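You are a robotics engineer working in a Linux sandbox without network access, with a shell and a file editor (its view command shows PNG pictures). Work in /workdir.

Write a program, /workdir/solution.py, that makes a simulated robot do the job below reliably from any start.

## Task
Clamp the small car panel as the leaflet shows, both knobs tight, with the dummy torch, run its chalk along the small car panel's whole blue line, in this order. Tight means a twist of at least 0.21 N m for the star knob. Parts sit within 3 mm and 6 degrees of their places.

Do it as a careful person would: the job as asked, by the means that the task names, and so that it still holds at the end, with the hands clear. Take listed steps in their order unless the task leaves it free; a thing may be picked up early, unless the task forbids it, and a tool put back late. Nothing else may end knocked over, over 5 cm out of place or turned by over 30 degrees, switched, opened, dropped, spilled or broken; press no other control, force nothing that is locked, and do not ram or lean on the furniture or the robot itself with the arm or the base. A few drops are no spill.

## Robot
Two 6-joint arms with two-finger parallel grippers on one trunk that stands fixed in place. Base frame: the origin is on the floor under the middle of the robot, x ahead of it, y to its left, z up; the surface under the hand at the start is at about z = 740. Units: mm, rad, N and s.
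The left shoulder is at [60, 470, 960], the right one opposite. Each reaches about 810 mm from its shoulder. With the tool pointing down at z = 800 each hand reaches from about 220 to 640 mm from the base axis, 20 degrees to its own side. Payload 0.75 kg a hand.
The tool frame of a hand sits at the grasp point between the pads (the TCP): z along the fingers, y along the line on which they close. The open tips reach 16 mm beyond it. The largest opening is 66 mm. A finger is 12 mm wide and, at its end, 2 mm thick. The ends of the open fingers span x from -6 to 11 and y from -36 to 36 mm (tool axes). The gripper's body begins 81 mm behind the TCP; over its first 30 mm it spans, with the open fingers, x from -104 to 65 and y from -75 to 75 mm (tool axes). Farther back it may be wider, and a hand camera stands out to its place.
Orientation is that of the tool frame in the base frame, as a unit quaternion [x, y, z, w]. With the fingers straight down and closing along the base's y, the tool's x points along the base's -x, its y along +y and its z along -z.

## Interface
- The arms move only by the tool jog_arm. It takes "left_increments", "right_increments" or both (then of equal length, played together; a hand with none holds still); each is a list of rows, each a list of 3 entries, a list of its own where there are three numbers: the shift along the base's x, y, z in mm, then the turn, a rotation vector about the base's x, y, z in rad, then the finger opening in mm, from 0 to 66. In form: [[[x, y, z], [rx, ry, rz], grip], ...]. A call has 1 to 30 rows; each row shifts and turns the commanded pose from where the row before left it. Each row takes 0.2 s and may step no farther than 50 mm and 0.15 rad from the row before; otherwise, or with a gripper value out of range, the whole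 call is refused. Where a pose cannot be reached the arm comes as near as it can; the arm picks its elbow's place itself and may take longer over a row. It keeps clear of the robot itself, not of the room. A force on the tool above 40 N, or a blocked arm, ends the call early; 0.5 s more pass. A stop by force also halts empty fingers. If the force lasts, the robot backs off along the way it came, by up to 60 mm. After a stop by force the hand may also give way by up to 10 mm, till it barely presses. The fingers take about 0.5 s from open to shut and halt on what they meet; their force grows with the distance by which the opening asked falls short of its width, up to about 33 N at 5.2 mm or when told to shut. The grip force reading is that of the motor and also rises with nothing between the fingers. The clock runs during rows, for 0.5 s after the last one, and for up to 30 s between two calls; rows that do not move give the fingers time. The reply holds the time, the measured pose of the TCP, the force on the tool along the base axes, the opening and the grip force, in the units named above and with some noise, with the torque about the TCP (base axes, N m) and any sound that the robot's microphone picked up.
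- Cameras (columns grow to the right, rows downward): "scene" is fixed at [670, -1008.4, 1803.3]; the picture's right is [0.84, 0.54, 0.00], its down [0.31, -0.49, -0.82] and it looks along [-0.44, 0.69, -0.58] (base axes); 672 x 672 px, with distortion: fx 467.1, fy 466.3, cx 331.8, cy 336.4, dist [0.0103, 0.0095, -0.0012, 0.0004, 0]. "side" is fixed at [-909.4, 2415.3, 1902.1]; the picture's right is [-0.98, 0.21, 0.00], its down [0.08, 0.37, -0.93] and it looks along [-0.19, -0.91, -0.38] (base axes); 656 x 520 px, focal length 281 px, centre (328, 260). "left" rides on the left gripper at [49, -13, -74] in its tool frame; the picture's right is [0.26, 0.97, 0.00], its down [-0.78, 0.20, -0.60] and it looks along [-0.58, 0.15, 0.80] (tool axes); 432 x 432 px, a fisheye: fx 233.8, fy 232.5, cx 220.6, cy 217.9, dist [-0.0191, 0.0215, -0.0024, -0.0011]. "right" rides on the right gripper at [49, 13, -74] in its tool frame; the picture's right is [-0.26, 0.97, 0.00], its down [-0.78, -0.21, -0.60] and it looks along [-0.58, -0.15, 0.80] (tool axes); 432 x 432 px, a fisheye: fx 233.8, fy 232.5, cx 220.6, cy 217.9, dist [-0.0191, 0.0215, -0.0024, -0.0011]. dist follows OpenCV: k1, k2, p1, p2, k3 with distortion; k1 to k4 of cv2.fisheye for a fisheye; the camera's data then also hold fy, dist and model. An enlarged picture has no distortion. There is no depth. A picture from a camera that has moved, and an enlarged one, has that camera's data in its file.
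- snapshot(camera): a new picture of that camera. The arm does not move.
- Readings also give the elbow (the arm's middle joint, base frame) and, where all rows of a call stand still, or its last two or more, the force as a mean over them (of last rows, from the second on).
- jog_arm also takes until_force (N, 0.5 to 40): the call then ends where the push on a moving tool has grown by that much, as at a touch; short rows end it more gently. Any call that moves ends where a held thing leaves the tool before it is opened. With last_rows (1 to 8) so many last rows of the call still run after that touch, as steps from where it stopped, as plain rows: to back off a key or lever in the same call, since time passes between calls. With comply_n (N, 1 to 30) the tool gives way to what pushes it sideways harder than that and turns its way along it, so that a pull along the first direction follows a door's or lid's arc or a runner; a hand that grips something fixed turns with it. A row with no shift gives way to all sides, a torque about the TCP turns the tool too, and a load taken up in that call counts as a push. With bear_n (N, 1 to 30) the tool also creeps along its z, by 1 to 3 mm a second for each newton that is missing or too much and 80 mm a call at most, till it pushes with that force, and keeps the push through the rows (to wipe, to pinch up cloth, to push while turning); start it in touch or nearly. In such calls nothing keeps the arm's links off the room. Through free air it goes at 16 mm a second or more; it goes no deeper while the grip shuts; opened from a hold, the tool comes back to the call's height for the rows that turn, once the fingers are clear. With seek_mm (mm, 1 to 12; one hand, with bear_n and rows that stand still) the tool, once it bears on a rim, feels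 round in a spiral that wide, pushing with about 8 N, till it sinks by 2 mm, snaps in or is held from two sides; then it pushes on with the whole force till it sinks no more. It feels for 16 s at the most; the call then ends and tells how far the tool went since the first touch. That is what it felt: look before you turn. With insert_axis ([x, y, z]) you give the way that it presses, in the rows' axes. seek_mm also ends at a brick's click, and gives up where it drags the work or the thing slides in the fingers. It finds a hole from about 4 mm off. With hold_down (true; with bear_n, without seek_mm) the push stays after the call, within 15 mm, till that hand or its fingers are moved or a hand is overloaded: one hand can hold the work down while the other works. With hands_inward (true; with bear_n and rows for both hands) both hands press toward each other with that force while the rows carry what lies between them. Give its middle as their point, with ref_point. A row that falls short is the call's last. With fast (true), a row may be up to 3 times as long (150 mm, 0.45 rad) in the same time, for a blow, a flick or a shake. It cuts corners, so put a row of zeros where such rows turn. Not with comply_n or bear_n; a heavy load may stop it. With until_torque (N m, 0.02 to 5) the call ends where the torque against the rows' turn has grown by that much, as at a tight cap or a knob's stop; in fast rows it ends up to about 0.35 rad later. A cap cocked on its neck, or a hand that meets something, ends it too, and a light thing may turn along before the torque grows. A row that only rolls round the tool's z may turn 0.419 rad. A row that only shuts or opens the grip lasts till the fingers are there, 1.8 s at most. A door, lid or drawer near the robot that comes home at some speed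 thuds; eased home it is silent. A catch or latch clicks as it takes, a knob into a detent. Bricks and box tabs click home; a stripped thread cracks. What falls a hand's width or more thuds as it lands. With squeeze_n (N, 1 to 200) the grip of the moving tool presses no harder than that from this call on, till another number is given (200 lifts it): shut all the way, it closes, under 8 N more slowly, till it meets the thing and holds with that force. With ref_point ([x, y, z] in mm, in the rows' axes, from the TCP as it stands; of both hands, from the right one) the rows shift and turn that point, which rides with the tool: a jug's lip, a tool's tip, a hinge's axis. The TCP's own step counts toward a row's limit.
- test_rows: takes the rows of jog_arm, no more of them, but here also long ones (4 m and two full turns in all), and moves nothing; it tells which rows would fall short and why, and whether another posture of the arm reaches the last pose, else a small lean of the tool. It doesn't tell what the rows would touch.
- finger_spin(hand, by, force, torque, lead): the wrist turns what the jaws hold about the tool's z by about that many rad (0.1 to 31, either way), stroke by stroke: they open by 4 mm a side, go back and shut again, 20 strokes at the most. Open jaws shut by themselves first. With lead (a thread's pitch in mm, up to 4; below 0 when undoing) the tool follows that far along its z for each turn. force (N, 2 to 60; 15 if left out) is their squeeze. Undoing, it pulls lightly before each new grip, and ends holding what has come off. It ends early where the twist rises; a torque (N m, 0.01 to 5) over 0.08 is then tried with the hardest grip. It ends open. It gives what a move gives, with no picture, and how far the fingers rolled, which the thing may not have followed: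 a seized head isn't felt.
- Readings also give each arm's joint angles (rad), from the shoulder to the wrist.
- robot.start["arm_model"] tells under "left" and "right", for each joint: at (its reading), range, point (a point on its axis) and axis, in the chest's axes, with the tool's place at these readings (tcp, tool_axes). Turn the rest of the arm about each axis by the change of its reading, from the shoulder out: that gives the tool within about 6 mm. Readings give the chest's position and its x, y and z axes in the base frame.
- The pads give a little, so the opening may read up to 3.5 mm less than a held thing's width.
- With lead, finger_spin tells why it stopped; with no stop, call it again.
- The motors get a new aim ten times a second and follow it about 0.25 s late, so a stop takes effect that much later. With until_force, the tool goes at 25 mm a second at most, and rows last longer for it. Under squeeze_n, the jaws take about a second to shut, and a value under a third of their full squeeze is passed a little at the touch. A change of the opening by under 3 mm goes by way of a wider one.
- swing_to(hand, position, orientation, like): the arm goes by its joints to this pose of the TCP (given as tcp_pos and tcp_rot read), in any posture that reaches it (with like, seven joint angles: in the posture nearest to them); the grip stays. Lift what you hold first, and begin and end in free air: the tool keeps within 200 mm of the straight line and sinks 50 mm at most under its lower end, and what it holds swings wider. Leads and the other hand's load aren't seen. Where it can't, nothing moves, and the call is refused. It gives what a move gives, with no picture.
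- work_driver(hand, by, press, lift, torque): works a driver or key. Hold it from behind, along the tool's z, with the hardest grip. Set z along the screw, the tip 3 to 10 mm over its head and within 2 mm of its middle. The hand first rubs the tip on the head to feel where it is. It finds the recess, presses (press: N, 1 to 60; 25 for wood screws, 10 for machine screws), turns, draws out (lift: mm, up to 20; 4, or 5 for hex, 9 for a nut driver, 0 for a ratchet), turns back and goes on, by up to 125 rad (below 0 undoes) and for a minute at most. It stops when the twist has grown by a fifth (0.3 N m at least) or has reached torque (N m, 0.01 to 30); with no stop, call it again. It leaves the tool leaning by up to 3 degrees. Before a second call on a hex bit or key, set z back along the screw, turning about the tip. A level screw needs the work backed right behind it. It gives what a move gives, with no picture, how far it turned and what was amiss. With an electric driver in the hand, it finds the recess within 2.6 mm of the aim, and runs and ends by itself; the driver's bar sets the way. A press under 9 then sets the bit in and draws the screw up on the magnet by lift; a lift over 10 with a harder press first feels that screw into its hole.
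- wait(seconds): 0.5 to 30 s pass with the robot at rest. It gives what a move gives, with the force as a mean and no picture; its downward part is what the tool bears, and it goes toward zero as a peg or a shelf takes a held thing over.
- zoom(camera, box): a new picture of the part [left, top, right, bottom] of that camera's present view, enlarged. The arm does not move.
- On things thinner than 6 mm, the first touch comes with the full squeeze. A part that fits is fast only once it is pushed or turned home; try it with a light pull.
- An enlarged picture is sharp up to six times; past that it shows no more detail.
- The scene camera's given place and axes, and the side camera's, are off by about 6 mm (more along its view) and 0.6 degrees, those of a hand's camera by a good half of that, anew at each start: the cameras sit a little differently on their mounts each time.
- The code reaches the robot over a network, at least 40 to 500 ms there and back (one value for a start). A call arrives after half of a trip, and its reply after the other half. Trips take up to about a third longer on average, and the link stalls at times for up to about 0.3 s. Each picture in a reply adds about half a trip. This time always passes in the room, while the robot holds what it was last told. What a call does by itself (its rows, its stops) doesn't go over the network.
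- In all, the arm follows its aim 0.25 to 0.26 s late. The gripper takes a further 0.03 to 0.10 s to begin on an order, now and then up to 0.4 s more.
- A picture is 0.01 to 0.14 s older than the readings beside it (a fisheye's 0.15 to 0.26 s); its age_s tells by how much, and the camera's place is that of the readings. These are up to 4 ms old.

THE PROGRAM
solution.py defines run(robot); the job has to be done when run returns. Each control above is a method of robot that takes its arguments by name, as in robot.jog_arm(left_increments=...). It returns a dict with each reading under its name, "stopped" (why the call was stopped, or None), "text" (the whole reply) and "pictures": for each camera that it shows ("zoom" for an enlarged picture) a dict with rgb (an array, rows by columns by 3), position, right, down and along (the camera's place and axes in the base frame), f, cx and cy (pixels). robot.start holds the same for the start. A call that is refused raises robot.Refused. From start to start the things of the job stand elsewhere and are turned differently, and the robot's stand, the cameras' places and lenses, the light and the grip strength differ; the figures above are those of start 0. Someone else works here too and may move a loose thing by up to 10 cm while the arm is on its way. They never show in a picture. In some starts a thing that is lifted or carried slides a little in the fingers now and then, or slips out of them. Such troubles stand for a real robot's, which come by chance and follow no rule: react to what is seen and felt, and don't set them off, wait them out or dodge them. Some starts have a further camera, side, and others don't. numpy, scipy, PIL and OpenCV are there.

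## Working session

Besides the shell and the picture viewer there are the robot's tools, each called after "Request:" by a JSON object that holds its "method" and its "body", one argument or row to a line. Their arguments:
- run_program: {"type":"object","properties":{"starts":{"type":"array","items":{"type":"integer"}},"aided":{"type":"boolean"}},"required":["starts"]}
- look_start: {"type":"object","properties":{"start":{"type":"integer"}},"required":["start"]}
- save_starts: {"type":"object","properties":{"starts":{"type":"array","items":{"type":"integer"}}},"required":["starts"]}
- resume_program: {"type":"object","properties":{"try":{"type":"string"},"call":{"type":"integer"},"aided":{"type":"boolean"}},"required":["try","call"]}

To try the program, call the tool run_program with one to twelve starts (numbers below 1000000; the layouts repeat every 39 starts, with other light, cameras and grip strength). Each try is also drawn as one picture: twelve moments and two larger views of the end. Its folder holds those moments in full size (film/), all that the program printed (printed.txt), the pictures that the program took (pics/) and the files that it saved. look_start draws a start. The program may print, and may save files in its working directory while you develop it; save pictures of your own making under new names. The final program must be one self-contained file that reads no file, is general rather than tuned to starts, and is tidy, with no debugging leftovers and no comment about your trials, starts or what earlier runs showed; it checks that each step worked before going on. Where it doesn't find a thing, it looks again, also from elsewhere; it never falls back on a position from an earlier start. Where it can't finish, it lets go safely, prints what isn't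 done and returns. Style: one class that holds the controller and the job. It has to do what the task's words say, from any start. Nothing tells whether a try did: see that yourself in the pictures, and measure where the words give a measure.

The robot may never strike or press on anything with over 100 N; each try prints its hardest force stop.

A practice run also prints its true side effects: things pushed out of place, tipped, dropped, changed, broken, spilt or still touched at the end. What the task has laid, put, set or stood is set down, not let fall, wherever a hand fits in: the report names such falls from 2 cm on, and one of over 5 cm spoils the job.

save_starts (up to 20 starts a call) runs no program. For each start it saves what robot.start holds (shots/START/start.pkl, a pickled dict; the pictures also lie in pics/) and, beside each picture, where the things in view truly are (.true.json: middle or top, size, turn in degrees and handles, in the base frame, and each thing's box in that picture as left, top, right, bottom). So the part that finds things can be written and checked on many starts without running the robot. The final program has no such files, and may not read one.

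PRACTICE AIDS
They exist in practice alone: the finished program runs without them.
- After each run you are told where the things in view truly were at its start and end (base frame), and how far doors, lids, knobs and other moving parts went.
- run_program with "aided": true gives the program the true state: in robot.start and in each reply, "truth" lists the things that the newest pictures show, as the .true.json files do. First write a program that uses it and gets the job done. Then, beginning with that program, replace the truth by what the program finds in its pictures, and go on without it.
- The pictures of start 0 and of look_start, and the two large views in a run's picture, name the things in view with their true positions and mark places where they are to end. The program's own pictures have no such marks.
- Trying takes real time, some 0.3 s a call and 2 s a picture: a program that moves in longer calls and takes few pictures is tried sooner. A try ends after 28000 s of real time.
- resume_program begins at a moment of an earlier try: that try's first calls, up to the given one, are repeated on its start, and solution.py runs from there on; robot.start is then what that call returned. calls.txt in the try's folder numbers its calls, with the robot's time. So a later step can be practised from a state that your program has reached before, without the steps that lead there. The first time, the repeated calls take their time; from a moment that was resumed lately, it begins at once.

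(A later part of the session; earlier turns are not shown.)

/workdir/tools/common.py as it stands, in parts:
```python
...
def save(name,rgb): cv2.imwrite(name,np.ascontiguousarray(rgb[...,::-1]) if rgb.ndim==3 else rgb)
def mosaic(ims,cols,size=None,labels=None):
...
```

Request:
{"method": "run_program", "body": {
  "starts": [1,3,4,5,7,8,15,17],
  "aided": true
}}

```text
start 1: the program ran to its end; ended at 445 s after 347 calls; force stops 0; side effects: tj rail0 is still touched; tj pin0 is still touched; picture: runs/029_start1/film.png
truly, at the start (base frame, mm): trim jig middle [496.0, 101.0, 777.0], turned -87.0 degrees; jig rail middle [437.0, 485.0, 756.0], turned -90.0 degrees; locating pin middle [685.0, 310.0, 758.0], turned -42.0 degrees; jig rail middle [437.0, 410.0, 756.0], turned -90.0 degrees; locating pin middle [659.0, 51.0, 758.0], turned -130.0 degrees; small car panel middle [585.0, 415.0, 771.0], turned -90.0 degrees; jig strap middle [532.0, -323.0, 746.0], turned -105.0 degrees; jig strap middle [346.0, -155.0, 751.0], turned -155.0 degrees; thrust collar middle [350.0, 53.0, 744.0], turned 117.0 degrees; thrust collar middle [355.0, -323.0, 744.0], turned 34.0 degrees; star knob middle [494.0, -95.0, 756.0], turned -102.0 degrees; star knob middle [629.0, -105.0, 751.0], turned 100.0 degrees; dummy torch middle [540.0, -214.0, 810.0], turned -88.0 degrees; blue clamp tray middle [455.0, -178.0, 772.0], turned -88.0 degrees; black hose middle [408.0, -545.0, 744.0]; black plug middle [543.0, -495.0, 749.0], turned -90.0 degrees
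truly, at the end (base frame, mm): trim jig middle [496.0, 101.0, 777.0], turned -87.0 degrees; jig rail middle [491.0, 203.0, 766.0], turned -87.0 degrees; locating pin middle [477.0, 202.0, 776.0], turned -116.0 degrees; jig rail middle [499.0, -1.0, 766.0], turned -87.0 degrees; locating pin middle [470.0, 351.0, 763.0], turned 170.0 degrees; small car panel middle [585.0, 415.0, 771.0], turned -90.0 degrees; jig strap middle [532.0, -323.0, 746.0], turned -105.0 degrees; jig strap middle [346.0, -155.0, 751.0], turned -155.0 degrees; thrust collar middle [350.0, 53.0, 744.0], turned 117.0 degrees; thrust collar middle [355.0, -323.0, 744.0], turned 34.0 degrees; star knob middle [494.0, -95.0, 756.0], turned -102.0 degrees; star knob middle [629.0, -105.0, 751.0], turned 100.0 degrees; dummy torch middle [540.0, -214.0, 810.0], turned -88.0 degrees; blue panel tray middle [485.0, 415.0, 749.0], turned -90.0 degrees; brown carton left bottom flap middle [637.0, 265.0, 553.0], turned to 0.0 degrees (shut 90.0, open 0.0); black hose middle [408.0, -545.0, 744.0]
truly, parts that move: brown carton left bottom flap turns from 90 (shut) to 0 (open) degrees: 0 at the start, 0 to 0 on the way, 0 at the end; brown carton left wall turns from 90 (shut) to 0 (open) degrees: 2 at the start, 2 to 2 on the way, 2 at the end
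MARK survey call 61
MARK rail1 call 129
MARK rail2 call 209
RuntimeError: insert
MARK error call 347

start 3: the program ran to its end; ended at 1305 s after 783 calls; force stops 0; side effects: none; picture: runs/029_start3/film.png
truly, at the start (base frame, mm): trim jig middle [520.0, 28.0, 777.0], turned -89.0 degrees; jig rail middle [420.0, 436.0, 756.0], turned -89.0 degrees; locating pin middle [292.0, 91.0, 758.0], turned 16.0 degrees; jig rail middle [435.0, 371.0, 756.0], turned -91.0 degrees; locating pin middle [349.0, 310.0, 763.0], turned 161.0 degrees; small car panel middle [583.0, 374.0, 771.0], turned -91.0 degrees; jig strap middle [341.0, -46.0, 746.0], turned 82.0 degrees; jig strap middle [315.0, -148.0, 746.0], turned 155.0 degrees; thrust collar middle [343.0, -373.0, 744.0], turned -180.0 degrees; thrust collar middle [474.0, -307.0, 749.0], turned 20.0 degrees; star knob middle [371.0, 127.0, 751.0], turned -22.0 degrees; star knob middle [363.0, -237.0, 756.0], turned 151.0 degrees; dummy torch middle [554.0, -275.0, 810.0], turned -90.0 degrees; blue clamp tray middle [470.0, -235.0, 772.0], turned -90.0 degrees; blue panel tray middle [483.0, 375.0, 749.0], turned -91.0 degrees
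truly, at the end (base frame, mm): trim jig middle [520.0, 28.0, 777.0], turned -89.0 degrees; jig rail middle [521.0, -75.0, 766.0], turned -89.0 degrees; locating pin middle [508.0, -75.0, 773.0], turned -10.0 degrees; jig rail middle [518.0, 130.0, 766.0], turned -89.0 degrees; locating pin middle [505.0, 129.0, 773.0], turned -102.0 degrees; small car panel middle [507.0, 28.0, 801.0], turned -89.0 degrees; jig strap middle [567.0, -73.0, 783.0], turned -89.0 degrees; jig strap middle [565.0, 131.0, 783.0], turned -89.0 degrees; thrust collar middle [569.0, -73.0, 793.0], turned 106.0 degrees; thrust collar middle [566.0, 131.0, 793.0], turned -146.0 degrees; star knob middle [566.0, 130.0, 808.0], turned -79.0 degrees; star knob middle [569.0, -74.0, 816.0], turned -150.0 degrees; dummy torch middle [554.0, -275.0, 810.0], turned -90.0 degrees; blue panel tray middle [483.0, 375.0, 749.0], turned -91.0 degrees; jig leaflet middle [824.0, 1.0, 873.0], turned -82.0 degrees; black hose middle [408.0, -595.0, 744.0]
MARK survey call 61
MARK rail1 call 104
MARK rail2 call 180
MARK pin1 call 217
MARK pin2 call 256
MARK panel1 call 308
MARK strap1 call 353
MARK strap2 call 423
MARK collar1 call 467
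MARK collar2 call 530
MARK knob1 call 589
MARK knob2 call 635
LookupError: the fingers missed the knob
MARK error call 783

start 4: the program ran to its end; ended at 406 s after 271 calls; force stops 0; side effects: tj rail0 is still touched; picture: runs/029_start4/film.png
truly, at the start (base frame, mm): trim jig middle [511.0, 52.0, 777.0], turned -91.0 degrees; jig rail middle [436.0, 460.0, 756.0], turned -99.0 degrees; locating pin middle [312.0, 374.0, 758.0], turned -170.0 degrees; jig rail middle [448.0, 365.0, 756.0], turned -89.0 degrees; locating pin middle [357.0, -76.0, 758.0], turned -52.0 degrees; small car panel middle [596.0, 372.0, 771.0], turned -89.0 degrees; jig strap middle [307.0, -324.0, 746.0], turned -10.0 degrees; jig strap middle [397.0, -185.0, 751.0], turned -117.0 degrees; thrust collar middle [312.0, -94.0, 744.0], turned -47.0 degrees; thrust collar middle [513.0, -196.0, 749.0], turned 40.0 degrees; star knob middle [520.0, -261.0, 756.0], turned 161.0 degrees; star knob middle [673.0, -86.0, 751.0], turned 116.0 degrees; dummy torch middle [565.0, -276.0, 810.0], turned -93.0 degrees; blue clamp tray middle [484.0, -231.0, 772.0], turned -93.0 degrees; blue panel tray middle [496.0, 370.0, 749.0], turned -89.0 degrees
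truly, at the end (base frame, mm): trim jig middle [511.0, 52.0, 777.0], turned -91.0 degrees; jig rail middle [509.0, -49.0, 781.0], turned -92.0 degrees; jig rail middle [512.0, 154.0, 766.0], turned -91.0 degrees; small car panel middle [596.0, 372.0, 771.0], turned -89.0 degrees; jig strap middle [397.0, -185.0, 751.0], turned -117.0 degrees; thrust collar middle [513.0, -196.0, 749.0], turned 40.0 degrees; star knob middle [520.0, -261.0, 756.0], turned 161.0 degrees; star knob middle [673.0, -86.0, 751.0], turned 116.0 degrees; dummy torch middle [565.0, -276.0, 810.0], turned -93.0 degrees; blue clamp tray middle [484.0, -231.0, 772.0], turned -93.0 degrees; jig leaflet middle [819.0, 103.0, 873.0], turned -89.0 degrees; blue panel tray middle [496.0, 370.0, 749.0], turned -89.0 degrees
MARK survey call 61
MARK rail1 call 120
RuntimeError: insert
MARK error call 271

start 5: the program ran to its end; ended at 596 s after 390 calls; force stops 0; side effects: tj pin0 is still touched; picture: runs/029_start5/film.png
truly, at the start (base frame, mm): trim jig middle [536.0, -62.0, 777.0], turned -88.0 degrees; jig rail middle [423.0, 363.0, 756.0], turned -88.0 degrees; jig rail middle [425.0, 288.0, 756.0], turned -88.0 degrees; locating pin middle [365.0, 9.0, 758.0], turned -108.0 degrees; small car panel middle [573.0, 297.0, 771.0], turned -88.0 degrees; jig strap middle [367.0, -125.0, 746.0], turned 9.0 degrees; jig strap middle [440.0, -337.0, 751.0], turned -93.0 degrees; thrust collar middle [330.0, -16.0, 744.0], turned 79.0 degrees; thrust collar middle [498.0, -411.0, 749.0], turned -87.0 degrees; star knob middle [488.0, -471.0, 751.0], turned 24.0 degrees; star knob middle [645.0, -269.0, 751.0], turned 158.0 degrees; dummy torch middle [552.0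, -370.0, 810.0], turned -89.0 degrees; blue clamp tray middle [467.0, -332.0, 772.0], turned -89.0 degrees; black plug middle [543.0, -645.0, 749.0], turned -90.0 degrees; blue panel tray middle [473.0, 294.0, 749.0], turned -88.0 degrees
truly, at the end (base frame, mm): trim jig middle [536.0, -62.0, 777.0], turned -88.0 degrees; jig rail middle [540.0, -165.0, 766.0], turned -88.0 degrees; locating pin middle [512.0, 43.0, 793.0], turned -57.0 degrees; jig rail middle [531.0, 40.0, 766.0], turned -88.0 degrees; locating pin middle [525.0, -165.0, 773.0], turned -134.0 degrees; small car panel middle [573.0, 297.0, 771.0], turned -88.0 degrees; jig strap middle [367.0, -125.0, 746.0], turned 9.0 degrees; jig strap middle [440.0, -337.0, 751.0], turned -93.0 degrees; thrust collar middle [330.0, -16.0, 744.0], turned 79.0 degrees; thrust collar middle [498.0, -411.0, 749.0], turned -87.0 degrees; star knob middle [488.0, -471.0, 751.0], turned 24.0 degrees; dummy torch middle [552.0, -370.0, 810.0], turned -89.0 degrees; blue panel tray middle [473.0, 294.0, 749.0], turned -88.0 degrees; jig leaflet middle [818.0, -78.0, 873.0], turned -86.0 degrees; blue clamp tray middle [467.0, -332.0, 772.0], turned -89.0 degrees; black hose middle [408.0, -695.0, 744.0]
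MARK survey call 61
MARK rail1 call 105
MARK rail2 call 174
MARK pin1 call 206
RuntimeError: insert
MARK error call 390

start 7: the program ran to its end; ended at 1680 s after 979 calls; force stops 0; side effects: none; picture: runs/029_start7/film.png
truly, at the start (base frame, mm): trim jig middle [505.0, 45.0, 777.0], turned -90.0 degrees; jig rail middle [437.0, 435.0, 756.0], turned -90.0 degrees; locating pin middle [302.0, 188.0, 758.0], turned -10.0 degrees; jig rail middle [437.0, 360.0, 756.0], turned -90.0 degrees; small car panel middle [585.0, 365.0, 771.0], turned -90.0 degrees; jig strap middle [400.0, -280.0, 751.0], turned 125.0 degrees; jig strap middle [310.0, -199.0, 746.0], turned 155.0 degrees; thrust collar middle [325.0, -46.0, 744.0], turned 108.0 degrees; thrust collar middle [343.0, -385.0, 744.0], turned 37.0 degrees; star knob middle [665.0, -66.0, 751.0], turned 128.0 degrees; dummy torch middle [554.0, -275.0, 810.0], turned -90.0 degrees; blue clamp tray middle [470.0, -235.0, 772.0], turned -90.0 degrees; blue panel tray middle [485.0, 365.0, 749.0], turned -90.0 degrees
truly, at the end (base frame, mm): trim jig middle [505.0, 45.0, 777.0], turned -90.0 degrees; jig rail middle [505.0, -57.0, 766.0], turned -90.0 degrees; locating pin middle [491.0, 147.0, 773.0], turned -175.0 degrees; jig rail middle [505.0, 147.0, 766.0], turned -90.0 degrees; locating pin middle [491.0, -57.0, 773.0], turned -124.0 degrees; small car panel middle [492.0, 44.0, 801.0], turned -90.0 degrees; jig strap middle [551.0, -57.0, 783.0], turned -89.0 degrees; jig strap middle [551.0, 147.0, 783.0], turned -90.0 degrees; thrust collar middle [552.0, 148.0, 793.0], turned -159.0 degrees; thrust collar middle [552.0, -56.0, 793.0], turned -39.0 degrees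; star knob middle [552.0, 147.0, 808.0], turned 20.0 degrees; star knob middle [553.0, -57.0, 808.0], turned 68.0 degrees; blue clamp tray middle [470.0, -235.0, 772.0], turned -90.0 degrees; jig leaflet middle [835.0, -35.0, 873.0], turned -84.0 degrees; blue panel tray middle [485.0, 365.0, 749.0], turned -90.0 degrees; brown carton left bottom flap middle [637.0, 215.0, 553.0], turned to 0.0 degrees (shut 90.0, open 0.0)
truly, parts that move: brown carton left bottom flap turns from 90 (shut) to 0 (open) degrees: 0 at the start, 0 to 0 on the way, 0 at the end; brown carton left wall turns from 90 (shut) to 0 (open) degrees: 2 at the start, 2 to 2 on the way, 2 at the end; brown carton left top flap turns from 90 (shut) to 0 (open) degrees: 0 at the start, 0 to 0 on the way, 0 at the end
MARK survey call 61
MARK rail1 call 117
MARK rail2 call 202
MARK pin1 call 244
MARK pin2 call 292
MARK panel1 call 326
MARK strap1 call 366
MARK strap2 call 435
MARK collar1 call 476
MARK collar2 call 520
MARK knob1 call 565
MARK knob2 call 656
MARK tight1 call 779
LookupError: the fingers missed the knob
MARK error call 979

start 8: the program ran to its end; ended at 505 s after 399 calls; force stops 0; side effects: tj pin0 is still touched; picture: runs/029_start8/film.png
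truly, at the start (base frame, mm): trim jig middle [620.0, 81.0, 777.0], turned 88.0 degrees; jig rail middle [490.0, 490.0, 756.0], turned -87.0 degrees; locating pin middle [600.0, 261.0, 758.0], turned 145.0 degrees; jig rail middle [493.0, 415.0, 756.0], turned -87.0 degrees; locating pin middle [412.0, 343.0, 763.0], turned -99.0 degrees; small car panel middle [641.0, 427.0, 771.0], turned -87.0 degrees; jig strap middle [358.0, -240.0, 746.0], turned -172.0 degrees; jig strap middle [465.0, -195.0, 751.0], turned -90.0 degrees; thrust collar middle [480.0, -34.0, 744.0], turned 5.0 degrees; thrust collar middle [365.0, 8.0, 744.0], turned 137.0 degrees; star knob middle [636.0, -139.0, 756.0], turned 119.0 degrees; dummy torch middle [610.0, -229.0, 810.0], turned -90.0 degrees; blue clamp tray middle [526.0, -190.0, 772.0], turned -90.0 degrees
truly, at the end (base frame, mm): trim jig middle [620.0, 81.0, 777.0], turned 88.0 degrees; jig rail middle [624.0, 183.0, 766.0], turned 88.0 degrees; locating pin middle [636.0, -15.0, 792.0], turned 22.0 degrees; jig rail middle [618.0, -21.0, 766.0], turned 88.0 degrees; locating pin middle [638.0, 183.0, 773.0], turned -146.0 degrees; small car panel middle [641.0, 427.0, 771.0], turned -87.0 degrees; jig strap middle [465.0, -195.0, 751.0], turned -90.0 degrees; thrust collar middle [480.0, -34.0, 744.0], turned 5.0 degrees; thrust collar middle [365.0, 8.0, 744.0], turned 137.0 degrees; star knob middle [636.0, -139.0, 756.0], turned 119.0 degrees; dummy torch middle [610.0, -229.0, 810.0], turned -90.0 degrees; blue clamp tray middle [526.0, -190.0, 772.0], turned -90.0 degrees; jig leaflet middle [890.0, 117.0, 873.0], turned -95.0 degrees; blue panel tray middle [541.0, 422.0, 749.0], turned -87.0 degrees;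 slat frame middle [740.0, 95.0, 413.0], turned -90.0 degrees
MARK survey call 61
MARK rail1 call 108
MARK rail2 call 181
MARK pin1 call 218
RuntimeError: insert
MARK error call 399

start 15: the program ran to its end; ended at 1532 s after 962 calls; force stops 0; side effects: none; picture: runs/029_start15/film.png
truly, at the start (base frame, mm): trim jig middle [526.0, -58.0, 777.0], turned -95.0 degrees; jig rail middle [360.0, 8.0, 751.0], turned -175.0 degrees; locating pin middle [320.0, -142.0, 758.0], turned -110.0 degrees; jig rail middle [451.0, 327.0, 756.0], turned 24.0 degrees; locating pin middle [494.0, 211.0, 763.0], turned 37.0 degrees; small car panel middle [586.0, 286.0, 771.0], turned -90.0 degrees; jig strap middle [562.0, -474.0, 746.0], turned 86.0 degrees; jig strap middle [647.0, -334.0, 746.0], turned -92.0 degrees; thrust collar middle [293.0, -245.0, 744.0], turned 152.0 degrees; thrust collar middle [305.0, -179.0, 744.0], turned 94.0 degrees; star knob middle [383.0, -522.0, 751.0], turned -38.0 degrees; star knob middle [654.0, -262.0, 751.0], turned -33.0 degrees; dummy torch middle [554.0, -375.0, 810.0], turned -90.0 degrees; blue clamp tray middle [470.0, -335.0, 772.0], turned -90.0 degrees; blue panel tray middle [486.0, 287.0, 749.0], turned -90.0 degrees; black plug middle [543.0, -645.0, 749.0], turned -90.0 degrees
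truly, at the end (base frame, mm): trim jig middle [526.0, -58.0, 777.0], turned -95.0 degrees; jig rail middle [515.0, -160.0, 766.0], turned -95.0 degrees; jig rail middle [534.0, 43.0, 766.0], turned -95.0 degrees; locating pin middle [521.0, 44.0, 773.0], turned -18.0 degrees; small car panel middle [511.0, -58.0, 801.0], turned -96.0 degrees; jig strap middle [581.0, 40.0, 783.0], turned -96.0 degrees; jig strap middle [562.0, -163.0, 783.0], turned -95.0 degrees; thrust collar middle [564.0, -163.0, 793.0], turned -27.0 degrees; thrust collar middle [582.0, 40.0, 793.0], turned 164.0 degrees; star knob middle [563.0, -164.0, 808.0], turned -121.0 degrees; star knob middle [582.0, 39.0, 808.0], turned -27.0 degrees; dummy torch middle [553.0, -375.0, 810.0], turned -90.0 degrees; blue panel tray middle [507.0, 236.0, 749.0], turned -95.0 degrees; jig leaflet middle [805.0, -178.0, 873.0], turned -89.0 degrees; blue clamp tray middle [469.0, -335.0, 772.0], turned -90.0 degrees; black hose middle [408.0, -695.0, 744.0]
MARK survey call 61
MARK rail1 call 115
MARK rail2 call 167
MARK pin1 call 203
MARK pin2 call 240
MARK panel1 call 299
MARK strap1 call 340
MARK strap2 call 408
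MARK collar1 call 470
MARK collar2 call 547
MARK knob1 call 592
MARK knob2 call 653
MARK tight1 call 762
LookupError: the fingers missed the knob
MARK error call 962

start 17: the program ran to its end; ended at 365 s after 253 calls; force stops 0; side effects: tj rail0 is still touched; picture: runs/029_start17/film.png
truly, at the start (base frame, mm): trim jig middle [511.0, 89.0, 777.0], turned -1.0 degrees; jig rail middle [429.0, 507.0, 756.0], turned -96.0 degrees; locating pin middle [373.0, 563.0, 763.0], turned -103.0 degrees; jig rail middle [383.0, 235.0, 751.0], turned 87.0 degrees; locating pin middle [761.0, 350.0, 758.0], turned -131.0 degrees; small car panel middle [569.0, 422.0, 771.0], turned -96.0 degrees; jig strap middle [315.0, 0.0, 746.0], turned -174.0 degrees; jig strap middle [469.0, -161.0, 751.0], turned 73.0 degrees; thrust collar middle [492.0, -291.0, 744.0], turned -116.0 degrees; thrust collar middle [553.0, -338.0, 744.0], turned -154.0 degrees; star knob middle [334.0, -355.0, 751.0], turned -93.0 degrees; star knob middle [357.0, -127.0, 756.0], turned 111.0 degrees; dummy torch middle [508.0, -224.0, 810.0], turned -91.0 degrees; blue clamp tray middle [424.0, -183.0, 772.0], turned -91.0 degrees; blue panel tray middle [470.0, 432.0, 749.0], turned -96.0 degrees
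truly, at the end (base frame, mm): trim jig middle [511.0, 89.0, 777.0], turned -1.0 degrees; jig rail middle [609.0, 87.0, 824.0], turned -1.0 degrees; jig rail middle [409.0, 89.0, 766.0], turned 0.0 degrees; small car panel middle [569.0, 422.0, 771.0], turned -96.0 degrees; jig strap middle [315.0, 0.0, 746.0], turned -174.0 degrees; jig strap middle [469.0, -161.0, 751.0], turned 73.0 degrees; thrust collar middle [553.0, -338.0, 744.0], turned -154.0 degrees; star knob middle [334.0, -355.0, 751.0], turned -93.0 degrees; star knob middle [357.0, -127.0, 756.0], turned 111.0 degrees; dummy torch middle [508.0, -224.0, 810.0], turned -91.0 degrees; jig leaflet middle [796.0, 86.0, 873.0], turned -90.0 degrees; black hose middle [408.0, -545.0, 744.0]; blue panel tray middle [470.0, 432.0, 749.0], turned -96.0 degrees; black plug middle [543.0, -495.0, 749.0], turned -90.0 degrees; blue clamp tray middle [424.0, -183.0, 772.0], turned -91.0 degrees; black plug middle [543.0, -595.0, 749.0], turned -90.0 degrees
MARK survey call 61
MARK rail1 call 105
RuntimeError: insert
MARK error call 253
```

```bash
cd /workdir; for s in 1 5 8; do echo "### $s"; tac runs/029_start$s/log.txt | sed '/== plan/q' | tac | grep -E "plan|guide|inserted|held|gripped" | cut -c1-130 | head -20; done
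```

```text
### 1
258 342 == plan pin left 2.8 tilt 28 0.0 [696.5 301.  739.7] [480.7 196.2 755. ] True
271 356 gripped 8.8 [ 1.3 -1.  -0.  -1.  -5.  -0.1]
273 357 held pin 0.69 [-0.4  0.1  2.3  0.3  1.7  0. ] w 8.8
276 363 held pin 0.73 [ 0.2 -0.1 -0.4  0.9 -0.3 -0. ] w 8.8
276 363 guide 0.9 32 [ 0.3  1.  -0. ]
283 370 held pin 0.65 [ 0.1 -0.8  0.3 -1.8 -0.3 -0. ] w 8.8
283 370 inserted pin [ 1.5  0.4 20.3] [ 0.1 -1.9  0.5] entry 20
294 381 held pin 0.5 [ 0.1  0.5  0.2  0.3 -0.3  0. ] w 8.7
294 381 inserted pin [0.9 0.9 3.6] [ 0.8 -0.3  0. ] entry 20
299 387 held pin 0.49 [-0.   0.4  0.2  0.  -0.1  0. ] w 8.7
299 387 inserted pin [0.2 0.2 3.7] [ 0.3 -0.3  0. ] entry 20
304 393 held pin 0.5 [ 0.1  0.5  0.3  0.2 -0.3  0. ] w 8.7
304 393 inserted pin [-0.4  0.8  4. ] [ 0.8 -0.1  0.4] entry 20
309 399 held pin 0.5 [ 0.1  0.7  0.2  0.4 -0.2  0. ] w 8.7
309 399 inserted pin [-0.5  0.3  4.2] [0.6 0.1 0.1] entry 20
314 405 held pin 0.5 [-0.   0.5  0.2  0.3 -0.1  0. ] w 8.7
314 405 inserted pin [-0.2  1.   4.4] [ 0.6 -0.3  0.1] entry 20
319 411 held pin 0.5 [-0.   0.4  0.2  0.1 -0.1  0. ] w 8.7
319 411 inserted pin [-0.7  0.9  4.7] [ 0.5 -0.2  0.4] entry 20
324 417 held pin 0.49 [-0.   0.4  0.1  0.2 -0.   0. ] w 8.7
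### 5
235 376 == plan pin left 2.2 tilt 21 0.0 [336.9  87.1 739.5] [520.2  40.3 755.5] True
250 395 gripped 8.9 [-1.6 -1.7  0.5  0.1 -2.2  0.1]
252 397 held pin 0.68 [ 1.2  1.9 -2.1  1.7 -0.3  0. ] w 8.9
255 404 held pin 0.73 [ 0.5 -0.2 -0.9 -3.1 -4.2  0. ] w 8.9
255 404 guide 0.83 29 [ 0.7  0.3 -0. ]
264 416 held pin 0.45 [ 1.6 -0.4 -0.5 -0.3 -3.1  0. ] w 8.9
264 416 inserted pin [ 2.7  0.9 16.5] [ 1.8 -2.5 -0. ] entry 20
276 433 held pin 0.54 [ 2.1 -1.7 -0.4 -2.6 -3.4 -0. ] w 8.9
276 433 inserted pin [-5.4 -1.2 19.9] [ 0.4 -4.5  0. ] entry 20
287 449 held pin 0.57 [-2.3  1.6  0.3  2.9  4.5  0. ] w 8.9
287 449 inserted pin [-25.8  -1.6  20. ] [-0.8  4.9 -0. ] entry 20
300 467 held pin 0.5 [ 1.1 -0.6 -0.1 -1.1 -2.3  0. ] w 8.9
300 467 inserted pin [-2.4 -0.6 19.3] [ 0.7 -2.9 -0.1] entry 20
312 483 held pin 0.48 [ 0.4 -0.3  0.1 -0.6 -0.7 -0. ] w 8.9
312 483 inserted pin [-12.9  -0.1  20.7] [ 0.  -1.  -0.1] entry 20
323 499 held pin 0.47 [-0.1  0.1  0.1  0.1  0.1 -0. ] w 8.9
323 499 inserted pin [-15.7  -1.7  19.9] [-0.  -0.2 -0.1] entry 20
334 515 held pin 0.49 [ 0.   0.1  0.2  0.1 -0.2  0. ] w 8.9
334 515 inserted pin [-14.3   1.   19.8] [ 0.2 -0.5 -0.1] entry 20
344 530 held pin 0.47 [-0.4  0.2  0.4  0.1  0.7  0. ] w 8.9
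### 8
243 325 == plan pin right 5.5 tilt 55 0.0 [420.8 -36.1 742.1] [637.1 -22.8 755.4] True
260 346 gripped 8.9 [-0.1  0.2 -0.9 -0.5 -0.2  0. ]
262 348 held pin 0.81 [-0.3  3.1 -0.2  5.5  0.5  0.1] w 8.9
265 354 held pin 0.83 [ 0.1  0.4 -0.2  1.4 -0.8 -0. ] w 8.9
265 354 guide 0.85 30 [ 1.3  0.5 -0. ]
272 360 held pin 0.63 [ 0.6  1.1 -1.6  5.5 -2.8  0. ] w 8.9
272 360 inserted pin [-3.  0. 18.] [-0.3  6.7  0. ] entry 20
284 374 held pin 0.6 [ 0.2  0.4  0.1  2.  -1.5  0. ] w 8.9
284 374 inserted pin [ 1.2 -3.7 20.8] [ 0.3  3.2 -0.2] entry 20
297 388 held pin 0.6 [-0.3 -0.3  0.4  0.9 -0.6  0. ] w 8.9
297 388 inserted pin [ 8.8 -5.5 20. ] [ 0.2  1.6 -0.5] entry 20
309 401 held pin 0.62 [-0.2 -0.2  0.3  0.  -0.3 -0. ] w 8.9
309 401 inserted pin [13.4 -6.9 20.7] [ 0.3  0.3 -0.6] entry 20
320 414 held pin 0.6 [-0.3 -0.6  0.1 -0.3 -0.2 -0. ] w 8.9
320 414 inserted pin [13.4 -8.6 19.4] [-0.   0.2 -0.7] entry 20
331 427 held pin 0.59 [-0.2 -0.6  0.2  0.6 -1.  -0. ] w 8.9
331 427 inserted pin [17.4 -8.3 19.8] [ 0.5  1.1 -0.7] entry 20
341 438 held pin 0.59 [-0.3 -0.6  0.5 -0.  -0.4  0. ] w 8.9
341 438 inserted pin [ 21.5 -12.3  20.2] [ 0.3 -0.  -0.5] entry 20
352 451 held pin 0.57 [-0.1 -0.9 -1.9 -2.2 -0.4 -0. ] w 8.9
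```

```bash
cd /workdir; cat > tools/r.sh <<'EOF'
# lines of a run's log between two call numbers
awk -v a=$2 -v b=$3 '$1+0>=a && $1+0<=b' /workdir/runs/$1/log.txt | grep -E "${4:-.}" | cut -c1-${5:-150}
EOF
sh tools/r.sh 029_start5 255 278; sh tools/r.sh 029_start8 265 274; cd tools; python3 -c "
from common import *
fs=[]
for s,a,b in ((1,275,294),(5,254,264),(8,264,272)): fs+=[f for f in sorted(glob.glob('/workdir/runs/029_start%d/dbg/*.jpg'%s)) if a<=int(f[-8:-4])<=b][-3:]
ims=[cv2.imread(f)[...,::-1] for f in fs]; print([f[-8:] for f in fs])
save('/workdir/tmp/a.png',mosaic([im[140:400,194:454] if im[5,-5].sum()<30 else im for im in ims],3,420))"
```

```text
255 404 held pin 0.73 [ 0.5 -0.2 -0.9 -3.1 -4.2  0. ] w 8.9
255 404 guide 0.83 29 [ 0.7  0.3 -0. ]
257 408   hover [1.9 0.7 0.7] [0. 0. 0.] [-0.3 -0.3 -0. ]
258 410   hover [ 1.5 -0.5  2.3] [1.8 0.7 0.6] [-0.6 -0.7 -0.2]
259 411   hover [-1.2 -1.2 -2.3] [2.7 0.4 2. ] [ 0.1 -0.1 -0.1]
260 413   hover [0.3 0.8 2. ] [ 2.2 -0.1  1.1] [-0.1 -0.1 -0. ]
260 413   lower [  0.   0. -28.] [0. 0.] [ 2.3 -0.3  0. ]
261 414   lower [  1.5  -0.7 -22.8] [ 0.5 -1.2] [-10.1  -2.    0.5]
262 415   lower [ -1.   -0.9 -21.1] [5.6 1.1] [ 7.9 -0.   5.6]
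263 416   lower [ -1.5  -0.9 -21. ] [5.3 5. ] [-5.1 -0.7  5.3]
264 416 held pin 0.45 [ 1.6 -0.4 -0.5 -0.3 -3.1  0. ] w 8.9
264 416 inserted pin [ 2.7  0.9 16.5] [ 1.8 -2.5 -0. ] entry 20
266 420   hover [ 9.5  0.5 -1.2] [ 2.2 -0.1  1.1] [ 0.2 -0.  -0.1]
267 421   hover [8.7 0.2 0.2] [10.7  0.4  0. ] [-0.1  0.2 -0. ]
268 423   hover [ 9.5  0.8 -0.5] [12.7 -0.6  0.1] [ 0.   0.2 -0. ]
269 425   hover [9.4 0.3 2.4] [12.7 -0.7 -0. ] [-0.3 -0.2 -0. ]
270 426   hover [8.4 0.6 4.5] [12.7 -0.6  0.9] [-0.3 -0.2  0.1]
271 428   hover [11.5  0.4  4.5] [12.7 -0.6  2.7] [-0.5 -0.4  0.1]
272 430   hover [10.1  1.4 -1.7] [12.7 -0.6  4.5] [-0.1 -0.   0.1]
272 430   lower [  0.    0.  -30.7] [0. 0.] [-0.6  0.   0.3]
273 431   lower [ -0.2   0.2 -28.6] [1.3 1.9] [-2.4 -0.   1.6]
274 432   lower [ -0.2  -0.2 -24.5] [2.6 1.8] [-3.6 -0.   2.9]
275 433   lower [ -2.   -0.1 -24.3] [4.9 5.6] [0.8 1.1 5.2]
276 433 held pin 0.54 [ 2.1 -1.7 -0.4 -2.6 -3.4 -0. ] w 8.9
276 433 inserted pin [-5.4 -1.2 19.9] [ 0.4 -4.5  0. ] entry 20
278 436   hover [25.1 -0.2  1.1] [12.7 -0.7  3.8] [-0.2 -0.1  0.1]
265 354 held pin 0.83 [ 0.1  0.4 -0.2  1.4 -0.8 -0. ] w 8.9
265 354 guide 0.85 30 [ 1.3  0.5 -0. ]
267 356   hover [-0.5 -1.  -1.2] [0. 0. 0.] [0.1 0.2 0. ]
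268 358   hover [0.4 0.3 0.8] [-0.4 -0.9 -1.1] [ 0.3  0.3 -0.1]
268 358   lower [  0.    0.  -29.2] [0. 0.] [-8.9 -0.2  1.2]
269 359   lower [  0.3  -0.7 -25.7] [1.  0.6] [-3.3  0.2  2.2]
270 360   lower [ -0.5  -1.1 -24.2] [1.7 3. ] [-4.7  0.1  2.9]
271 360   lower [ -2.   -1.  -23.6] [3.1 6.4] [-7.8  0.4  4.3]
272 360 held pin 0.63 [ 0.6  1.1 -1.6  5.5 -2.8  0. ] w 8.9
272 360 inserted pin [-3.  0. 18.] [-0.3  6.7  0. ] entry 20
274 363   hover [ 7.   1.8 -1.3] [-0.5 -0.9 -1.1] [-0.1  0.3  0.3]
['0276.jpg', '0283.jpg', '0294.jpg', '0254.jpg', '0255.jpg', '0264.jpg', '0264.jpg', '0265.jpg', '0272.jpg']
```

View /workdir/tmp/a.png

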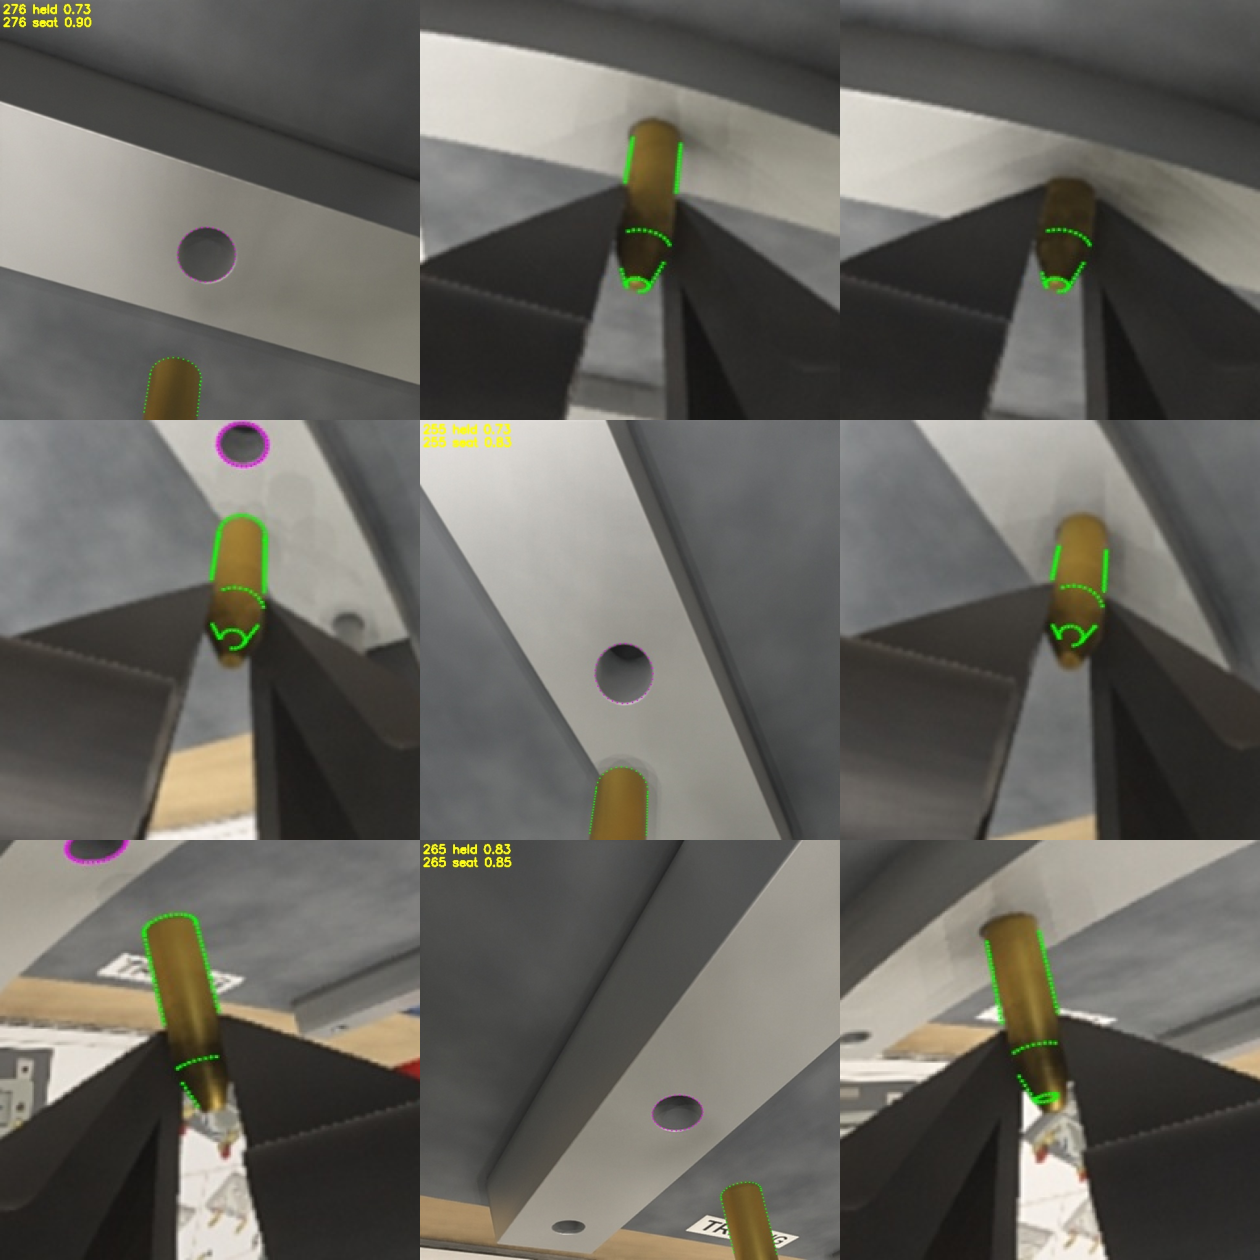

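```bash
cd /workdir; for s in 4 17; do echo "### $s"; tac runs/029_start$s/log.txt | sed '/== plan/q' | tac | grep -E "plan|guide|inserted|held|gripped" | cut -c1-110 | head -17; done; for s in 3 7 15; do grep -E "stroke plan" runs/029_start$s/log.txt; grep -E "shut|turned|more|STOP" runs/029_start$s/log.txt | tail -9 | cut -c1-130; done
```

```text
### 4
143 221 == plan rail right 0.1 tilt 28 0.0 [349.7  61.  740.6] [512.3 -53.7 755.9] True
157 243 gripped 29.4 [ 0.1 -1.   0.8 -0.4 -0.2  0.1]
159 245 held rail 0.73 [ 2.   1.1 -0.5 -0.9 -3.6  0.1] w 29.4
162 250 held rail 0.77 [-0.2  0.4 -4.6  0.7 -0.4  0.2] w 29.4
162 250 guide 0.57 43 [-1.4 -0.7 -0. ]
185 278 held rail 0.78 [ 0.6 -0.3 -0.  -1.2 -2.  -0. ] w 29.4
185 278 inserted rail [0.9 1.8 8.4] [ 2.7 -1.3  0.1] entry 57.8
197 298 held rail 0.77 [ 0.4 -0.1 -0.2 -0.5 -1.3 -0.2] w 29.4
197 298 inserted rail [0.8 1.8 8. ] [ 1.8 -0.6  0.1] entry 57.8
206 311 held rail 0.77 [-0.2 -0.2 -0.1 -0.8  0.9  0.2] w 29.4
206 311 inserted rail [0.8 1.1 8.9] [-0.5 -0.7 -0.1] entry 57.8
216 326 held rail 0.75 [-0.3 -0.3 -0.3 -1.1  1.6  0.2] w 29.7
216 326 inserted rail [0.8 0.6 9.1] [-0.8 -1.1 -0.4] entry 57.8
221 333 held rail 0.78 [0.  0.2 0.1 0.5 0.1 0.1] w 29.7
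221 333 inserted rail [0.4 0.7 8.8] [ 0.7 -0.1  0.2] entry 57.8
230 348 held rail 0.76 [-0.2 -0.3 -0.4 -0.9  1.4 -0. ] w 29.7
230 348 inserted rail [0.8 0.4 9.6] [-0.8 -1.3 -0.6] entry 57.8
### 17
105 169 == plan rail left 4.5 tilt -34 -0.15 [432.1 500.7 742.4] [608.9  79.9 756.3] True
117 185 gripped 29.4 [ 0.9 -0.6  1.4 -0.2 -0.2 -0.1]
119 187 held rail 0.85 [ 0.  -1.2  2.5 -7.7  0.6 -0.3] w 29.4
122 193 held rail 0.86 [ 0.1  0.1 -0.1 -0.  -0.7 -0.1] w 29.4
122 193 guide 0.59 38 [ 2.2 -0.5 -0. ]
133 209 held rail 0.86 [ 0.1 -0.  -0.1  0.2 -0.2 -0. ] w 29.4
133 209 inserted rail [-3.2  1.1 60.6] [ 0.2 -0.6  0.1] entry 57.8
143 222 held rail 0.85 [ 0.   0.  -0.1  0.1 -0.   0. ] w 29.4
143 222 inserted rail [-6.5 -0.9 58.3] [0.7 0.4 0.2] entry 57.8
154 236 held rail 0.85 [ 0.   0.  -0.1  0.1 -0.   0. ] w 29.4
154 236 inserted rail [-2.5 -0.1 57.7] [ 0.6 -0.4  0. ] entry 57.8
165 251 held rail 0.85 [ 0.1  0.1 -0.2  0.3 -0.2  0. ] w 29.4
165 251 inserted rail [-3.2  0.2 58. ] [ 0.5 -0.2  0.1] entry 57.8
176 266 held rail 0.85 [ 0.   0.1 -0.   0.1 -0.1 -0. ] w 29.4
176 266 inserted rail [-0.1  1.6 57.6] [-0.1 -0.8  0.3] entry 57.8
186 279 held rail 0.85 [-0.1 -0.  -0.2  0.2  0.1  0. ] w 29.4
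186 279 inserted rail [-2.2 -0.6 57.6] [ 0.2 -0.2 -0.1] entry 57.8
635 948 stroke plan left 3.4 120 tilt 34
770 1282   shut [1.8 1.  6.6] 1 [-5.6  3.4  7.5] [0.11, 0.17, 0.05] 31.4 [(-78.0, 808.0), (-150.0, 816.0)]
   [771] STOP jog_arm stopped in row 3 (left hand): the torque grew by the amount asked; the commanded pose is now the measured on
771 1283   turned [0.5 0.8 7.3] -5 [-4.2  4.8 -2.1] [-0.01, -0.05, -0.34] 31.5 [(-78.0, 808.0), (-150.0, 816.0)]
   [772] STOP jog_arm stopped in row 7 (left hand): the held thing left the tool; the commanded pose is now the measured one
772 1285   more [ 8.8 -1.  26.4] -15 [-4.5  4.2  0.6] [0.02, -0.03, -0.02] 0.0 [(-78.0, 808.0), (-150.0, 816.0)]
776 1291   shut [-0.6 -0.1  6.3] 0 [-3.4  1.1  5.7] [0.21, 0.15, 0.14] 31.2 [(-78.0, 808.0), (-150.0, 816.0)]
   [777] STOP jog_arm stopped in row 12 (left hand): the held thing left the tool; the commanded pose is now the measured one
777 1296   turned [ 3.4 -4.5 14.7] -23 [-0.6  1.7  0.1] [-0.04, -0.03, -0.06] 0.1 [(-79.0, 808.0), (-150.0, 816.0)]
781 1302   shut [ 3.5 -3.1 11.7] 0 [ 1.2 -1.7  3.9] [0.04, 0.09, 0.07] 0.0 [(-79.0, 808.0), (-150.0, 816.0)]
656 966 stroke plan left 3.1 120 tilt 29
779 1287 stroke plan right 6.1 60 tilt 34
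962 1653   turned [2.2 0.3 2.1] -60 [-2.6 -4.9  0. ] [0.26, 0.06, 0.27] 31.1 [(20.0, 808.0), (88.0, 808.0)]
966 1659   shut [1.1 1.2 1.6] 0 [-1.  -2.2  1.4] [0.12, 0.19, -0.04] 31.3 [(20.0, 808.0), (88.0, 808.0)]
   [967] STOP jog_arm stopped in row 3 (right hand): the torque grew by the amount asked; the commanded pose is now the measured o
967 1661   turned [1.  1.1 1.7] -9 [-2.3  0.6 -3.2] [-0.11, -0.21, -0.37] 31.4 [(20.0, 808.0), (80.0, 808.0)]
968 1663   more [0.7 0.3 1.7] -24 [ 8.1  5.2 -7.2] [0.03, 0.17, 0.6] 31.2 [(20.0, 808.0), (69.0, 808.0)]
972 1669   shut [ 1.9  3.8 11.3] 1 [-2.7 -3.   3.6] [0.0, -0.03, 0.14] 31.4 [(20.0, 808.0), (68.0, 808.0)]
   [973] STOP jog_arm stopped in row 3 (right hand): the held thing left the tool; the commanded pose is now the measured one
973 1671   turned [ 4.6  5.2 21.7] -3 [-5.6 -3.1  0.3] [0.0, -0.06, -0.05] 0.0 [(20.0, 808.0), (68.0, 808.0)]
977 1676   shut [ 5.7  2.6 14.8] 0 [-1.   0.3  0.9] [-0.01, -0.04, -0.05] 0.1 [(20.0, 808.0), (68.0, 808.0)]
653 884 stroke plan right 3.1 120 tilt 29
762 1162 stroke plan left 6.4 60 tilt 40
945 1508   turned [ 1.5 -3.5 -1. ] -61 [-13.5   6.1   4.1] [0.17, -0.15, 0.26] 30.9 [(-121.0, 808.0), (-4.0, 808.0)]
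949 1514   shut [ 3.4 -0.7 -0.9] -1 [ 9.  -7.9 -2.3] [-0.17, -0.04, -0.1] 31.1 [(-121.0, 808.0), (-4.0, 808.0)]
   [950] STOP jog_arm stopped in row 3 (left hand): the torque grew by the amount asked; the commanded pose is now the measured on
950 1516   turned [ 3.1 -1.2 -0.9] -14 [-2.3  1.6  0.5] [-0.34, -0.01, -0.37] 31.3 [(-121.0, 808.0), (-15.0, 808.0)]
951 1518   more [ 2.5 -2.6 -0.7] -30 [ 6.6 -6.3 -3.9] [0.21, -0.01, 0.62] 31.3 [(-121.0, 808.0), (-27.0, 808.0)]
955 1524   shut [ 3.4 -0.9 11.6] 1 [-1.8  2.   2. ] [0.09, 0.08, 0.08] 30.8 [(-121.0, 808.0), (-27.0, 808.0)]
   [956] STOP jog_arm stopped in row 4 (left hand): the held thing left the tool; the commanded pose is now the measured one
956 1525   turned [ 6.8 -1.9 21.9] -3 [-2.8  3.6  0.4] [-0.03, -0.03, -0.02] 0.2 [(-121.0, 808.0), (-27.0, 808.0)]
960 1530   shut [ 1.3 -4.  12.4] 0 [-2.3  3.4  1.8] [-0.01, -0.04, 0.02] 0.0 [(-121.0, 808.0), (-27.0, 808.0)]
```

```bash
cd /workdir; for s in 3 7 15; do echo "## $s"; grep -E "turned|more|stroke plan" runs/029_start$s/log.txt | python3 -c "
import sys,re
o=[]
for l in sys.stdin:
    if 'plan' in l: o.append('\n|'); continue
    b=re.findall(r'\[([^\]]*)\]',l); t=[float(x) for x in b[2].split(',')]
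    o.append(('M' if 'more' in l else '')+'%.0f'%(100*t[2]))
print(*o)"; done; grep -E "shut|turned|more" runs/029_start3/log.txt | sed -n '36,47p' | cut -c1-130;  sh tools/r.sh 029_start4 162 197 "hover|lower" 100 | tail -24; sh tools/r.sh 029_start17 122 133 "hover|lower" 100
```

```text
## 3

| 7 7 11 11 11 8 9 9 11 9 8 5 6 6 10 6 10 16 -32 M47 -7 -5 -30 M-3 -4 -38 M-6 41 -34 M-2 -6
## 7

| 5 7 9 9 8 8 3 7 10 8 6 6 10 9 6 5 8 36 -38 M72 -8 -7 -18 M-7 -18 M-8 
| 4 8 10 7 6 10 9 8 6 7 11 7 7 9 13 7 7 6 6 7 7 7 7 6 7 6 7 8 5 7 5 5 9 6 5 27 -37 M60 -5
## 15

| 10 10 9 6 14 12 7 9 8 8 11 7 5 5 5 8 10 18 -25 M49 -24 M56 
| 3 2 12 7 6 8 8 7 4 8 7 8 7 8 3 6 7 6 4 7 6 10 8 5 7 9 5 6 11 9 5 8 9 9 7 26 -37 M62 -2
728 1209   turned [ 0.7 -0.7 -3.1] -120 [-7.1  1.6  1.4] [0.09, -0.34, 0.16] 31.4 [(-44.0, 808.0), (-150.0, 816.0)]
732 1218   shut [ 1.8  1.3 -3.5] 0 [-2.5  3.2  0. ] [-0.02, 0.02, -0.1] 31.4 [(-44.0, 808.0), (-150.0, 816.0)]
733 1220   turned [ 1.8  1.1 -3. ] -14 [-0.3  2.5 -3.6] [-0.09, -0.31, -0.32] 31.4 [(-58.0, 808.0), (-150.0, 816.0)]
734 1222   more [ 1.7  0.7 -3.1] -30 [ 6.  -6.4 -8.1] [0.49, 0.2, 0.47] 31.4 [(-73.0, 808.0), (-150.0, 816.0)]
738 1228   shut [1.9 1.2 8.3] 1 [-4.2  2.1  5.7] [0.1, 0.11, 0.18] 31.0 [(-73.0, 808.0), (-150.0, 816.0)]
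739 1231   turned [ 4.4 -3.3 18. ] -12 [-4.   4.4  1. ] [-0.01, -0.05, -0.07] 0.1 [(-73.0, 808.0), (-150.0, 816.0)]
743 1236   shut [0.6 0.2 8.5] 1 [-5.   1.   6.8] [0.12, 0.21, 0.13] 30.8 [(-73.0, 808.0), (-150.0, 816.0)]
744 1238   turned [ 4.6 -4.3 16.9] -11 [-4.9  5.4  0. ] [0.03, -0.03, -0.05] 0.1 [(-73.0, 808.0), (-150.0, 816.0)]
748 1244   shut [0.3 0.3 7.1] 1 [-10.3   8.1   2.9] [-0.05, -0.09, 0.05] 31.1 [(-73.0, 808.0), (-150.0, 816.0)]
749 1245   turned [-0.4  0.4  7.2] -1 [-3.   4.9 -2.5] [0.0, 0.07, -0.3] 31.1 [(-73.0, 808.0), (-150.0, 816.0)]
750 1247   more [ 6.2 -2.7 26.2] -8 [-4.9  5.6  0.9] [0.07, 0.0, -0.03] 0.0 [(-73.0, 808.0), (-150.0, 816.0)]
754 1253   shut [-0.   0.1  6.4] 1 [-4.6  1.1  6.2] [0.17, 0.2, 0.2] 30.9 [(-73.0, 808.0), (-150.0, 816.0)]
172 263   lower [  0.5   0.7 -45.2] [0.1 1.4] [ 0.4  0.1 -0.3]
173 264   lower [  0.3   1.  -41.5] [-0.2  1.5] [ 0.3 -1.1 -0.5]
174 265   lower [ -0.1   1.2 -41.1] [3.5 4.5] [-0.8  0.3  3.1]
175 268   lower [  0.4   1.3 -36. ] [-0.1 -0.7] [ 1.3 -1.8 -0.5]
176 269   lower [  0.3   1.2 -33.8] [0.5 1.7] [-0.1  0.1  0. ]
177 270   lower [  0.2   1.2 -30.3] [0.3 1.6] [ 0.5 -0.3 -0.1]
178 271   lower [  0.4   1.  -26.3] [0.1 1. ] [ 1.6 -1.4 -0.2]
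179 272   lower [  0.1   1.  -22.4] [0.3 0.9] [ 2.5 -1.5  0. ]
180 272   lower [ -0.    1.1 -18.4] [0.9 0.9] [ 1.8 -0.1  0.6]
181 273   lower [ -0.3   1.2 -15.1] [3.5 1.4] [ 2.3 -0.6  3.2]
182 274   lower [ -0.1   1.5 -12.8] [2.4 3. ] [-3.   0.1  2.1]
183 275   lower [ -0.2   1.4 -11.6] [7.3 5.8] [-6.4  0.5  7. ]
184 278   lower [ -0.2   1.3 -10.8] [7.3 4.8] [-4.3 -0.6  7. ]
187 281   hover [-0.3  1.5  2.5] [-0.3 -0.  -1.1] [ 0.1  0.1 -0.1]
188 283   hover [-0.1  1.6  0.1] [-0.6  1.3  1.2] [-0.   0.1 -0.1]
189 284   hover [-0.1  1.7 -0.1] [-0.7  2.3  1.3] [-0.   0.1  0.1]
190 286   hover [ 0.1  1.8 -0.4] [-0.7  3.   1.2] [-0.1  0.2  0.2]
191 287   hover [ 0.1  1.7 -0.3] [-0.6  3.7  1.1] [-0.1  0.2  0.2]
191 287   lower [  0.    0.  -15.8] [0. 0.] [ 6.  -2.3 -2.3]
192 288   lower [ -0.1   0.1 -15.1] [2.3 3.3] [ 3.8 -1.3  0. ]
193 289   lower [ -0.3  -0.1 -14.6] [4.5 6.8] [-0.2 -0.8  2.2]
194 292   lower [ -0.5  -0.5 -12.8] [3.7 4.7] [ 0.8 -1.   1.4]
195 295   lower [ -0.7  -0.3 -11.1] [4.4 3.1] [ 1.5 -2.1  2.1]
196 298   lower [ -0.6  -0.3 -11. ] [5.4 3. ] [ 2.3 -2.5  3.1]
124 197   hover [ 3.7 -0.8 -1.1] [0. 0. 0.] [-0.3  0.5  0.4]
125 199   hover [ 4.  -1.3  2.6] [ 3.4 -0.7 -1. ] [-0.4  0.2 -0.4]
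126 200   hover [ 2.8 -1.2  0.4] [ 5.8 -1.5  0.6] [-0.6  0.3  0.1]
127 202   hover [ 4.3 -0.9  2.9] [ 6.9 -2.   0.7] [-0.7 -0.3  0.2]
128 204   hover [5.2 1.1 0.9] [ 8.6 -2.3  1.9] [-0.6  0.1  0.1]
129 205   hover [3.6 0.7 0.2] [10.6 -2.   2.2] [-0.6  0.2  0.3]
130 207   hover [4.2 0.1 2.1] [10.7 -2.2  2.3] [-0.5  0.2 -0.2]
130 207   lower [  0.    0.  -65.7] [0. 0.] [ 4.1 -0.  -2. ]
131 208   lower [ -0.4   0.2 -64.7] [3. 3.] [-6.4  0.   1. ]
132 209   lower [ -0.8   0.  -64.5] [5.3 6.8] [4.4 0.4 3.3]
```

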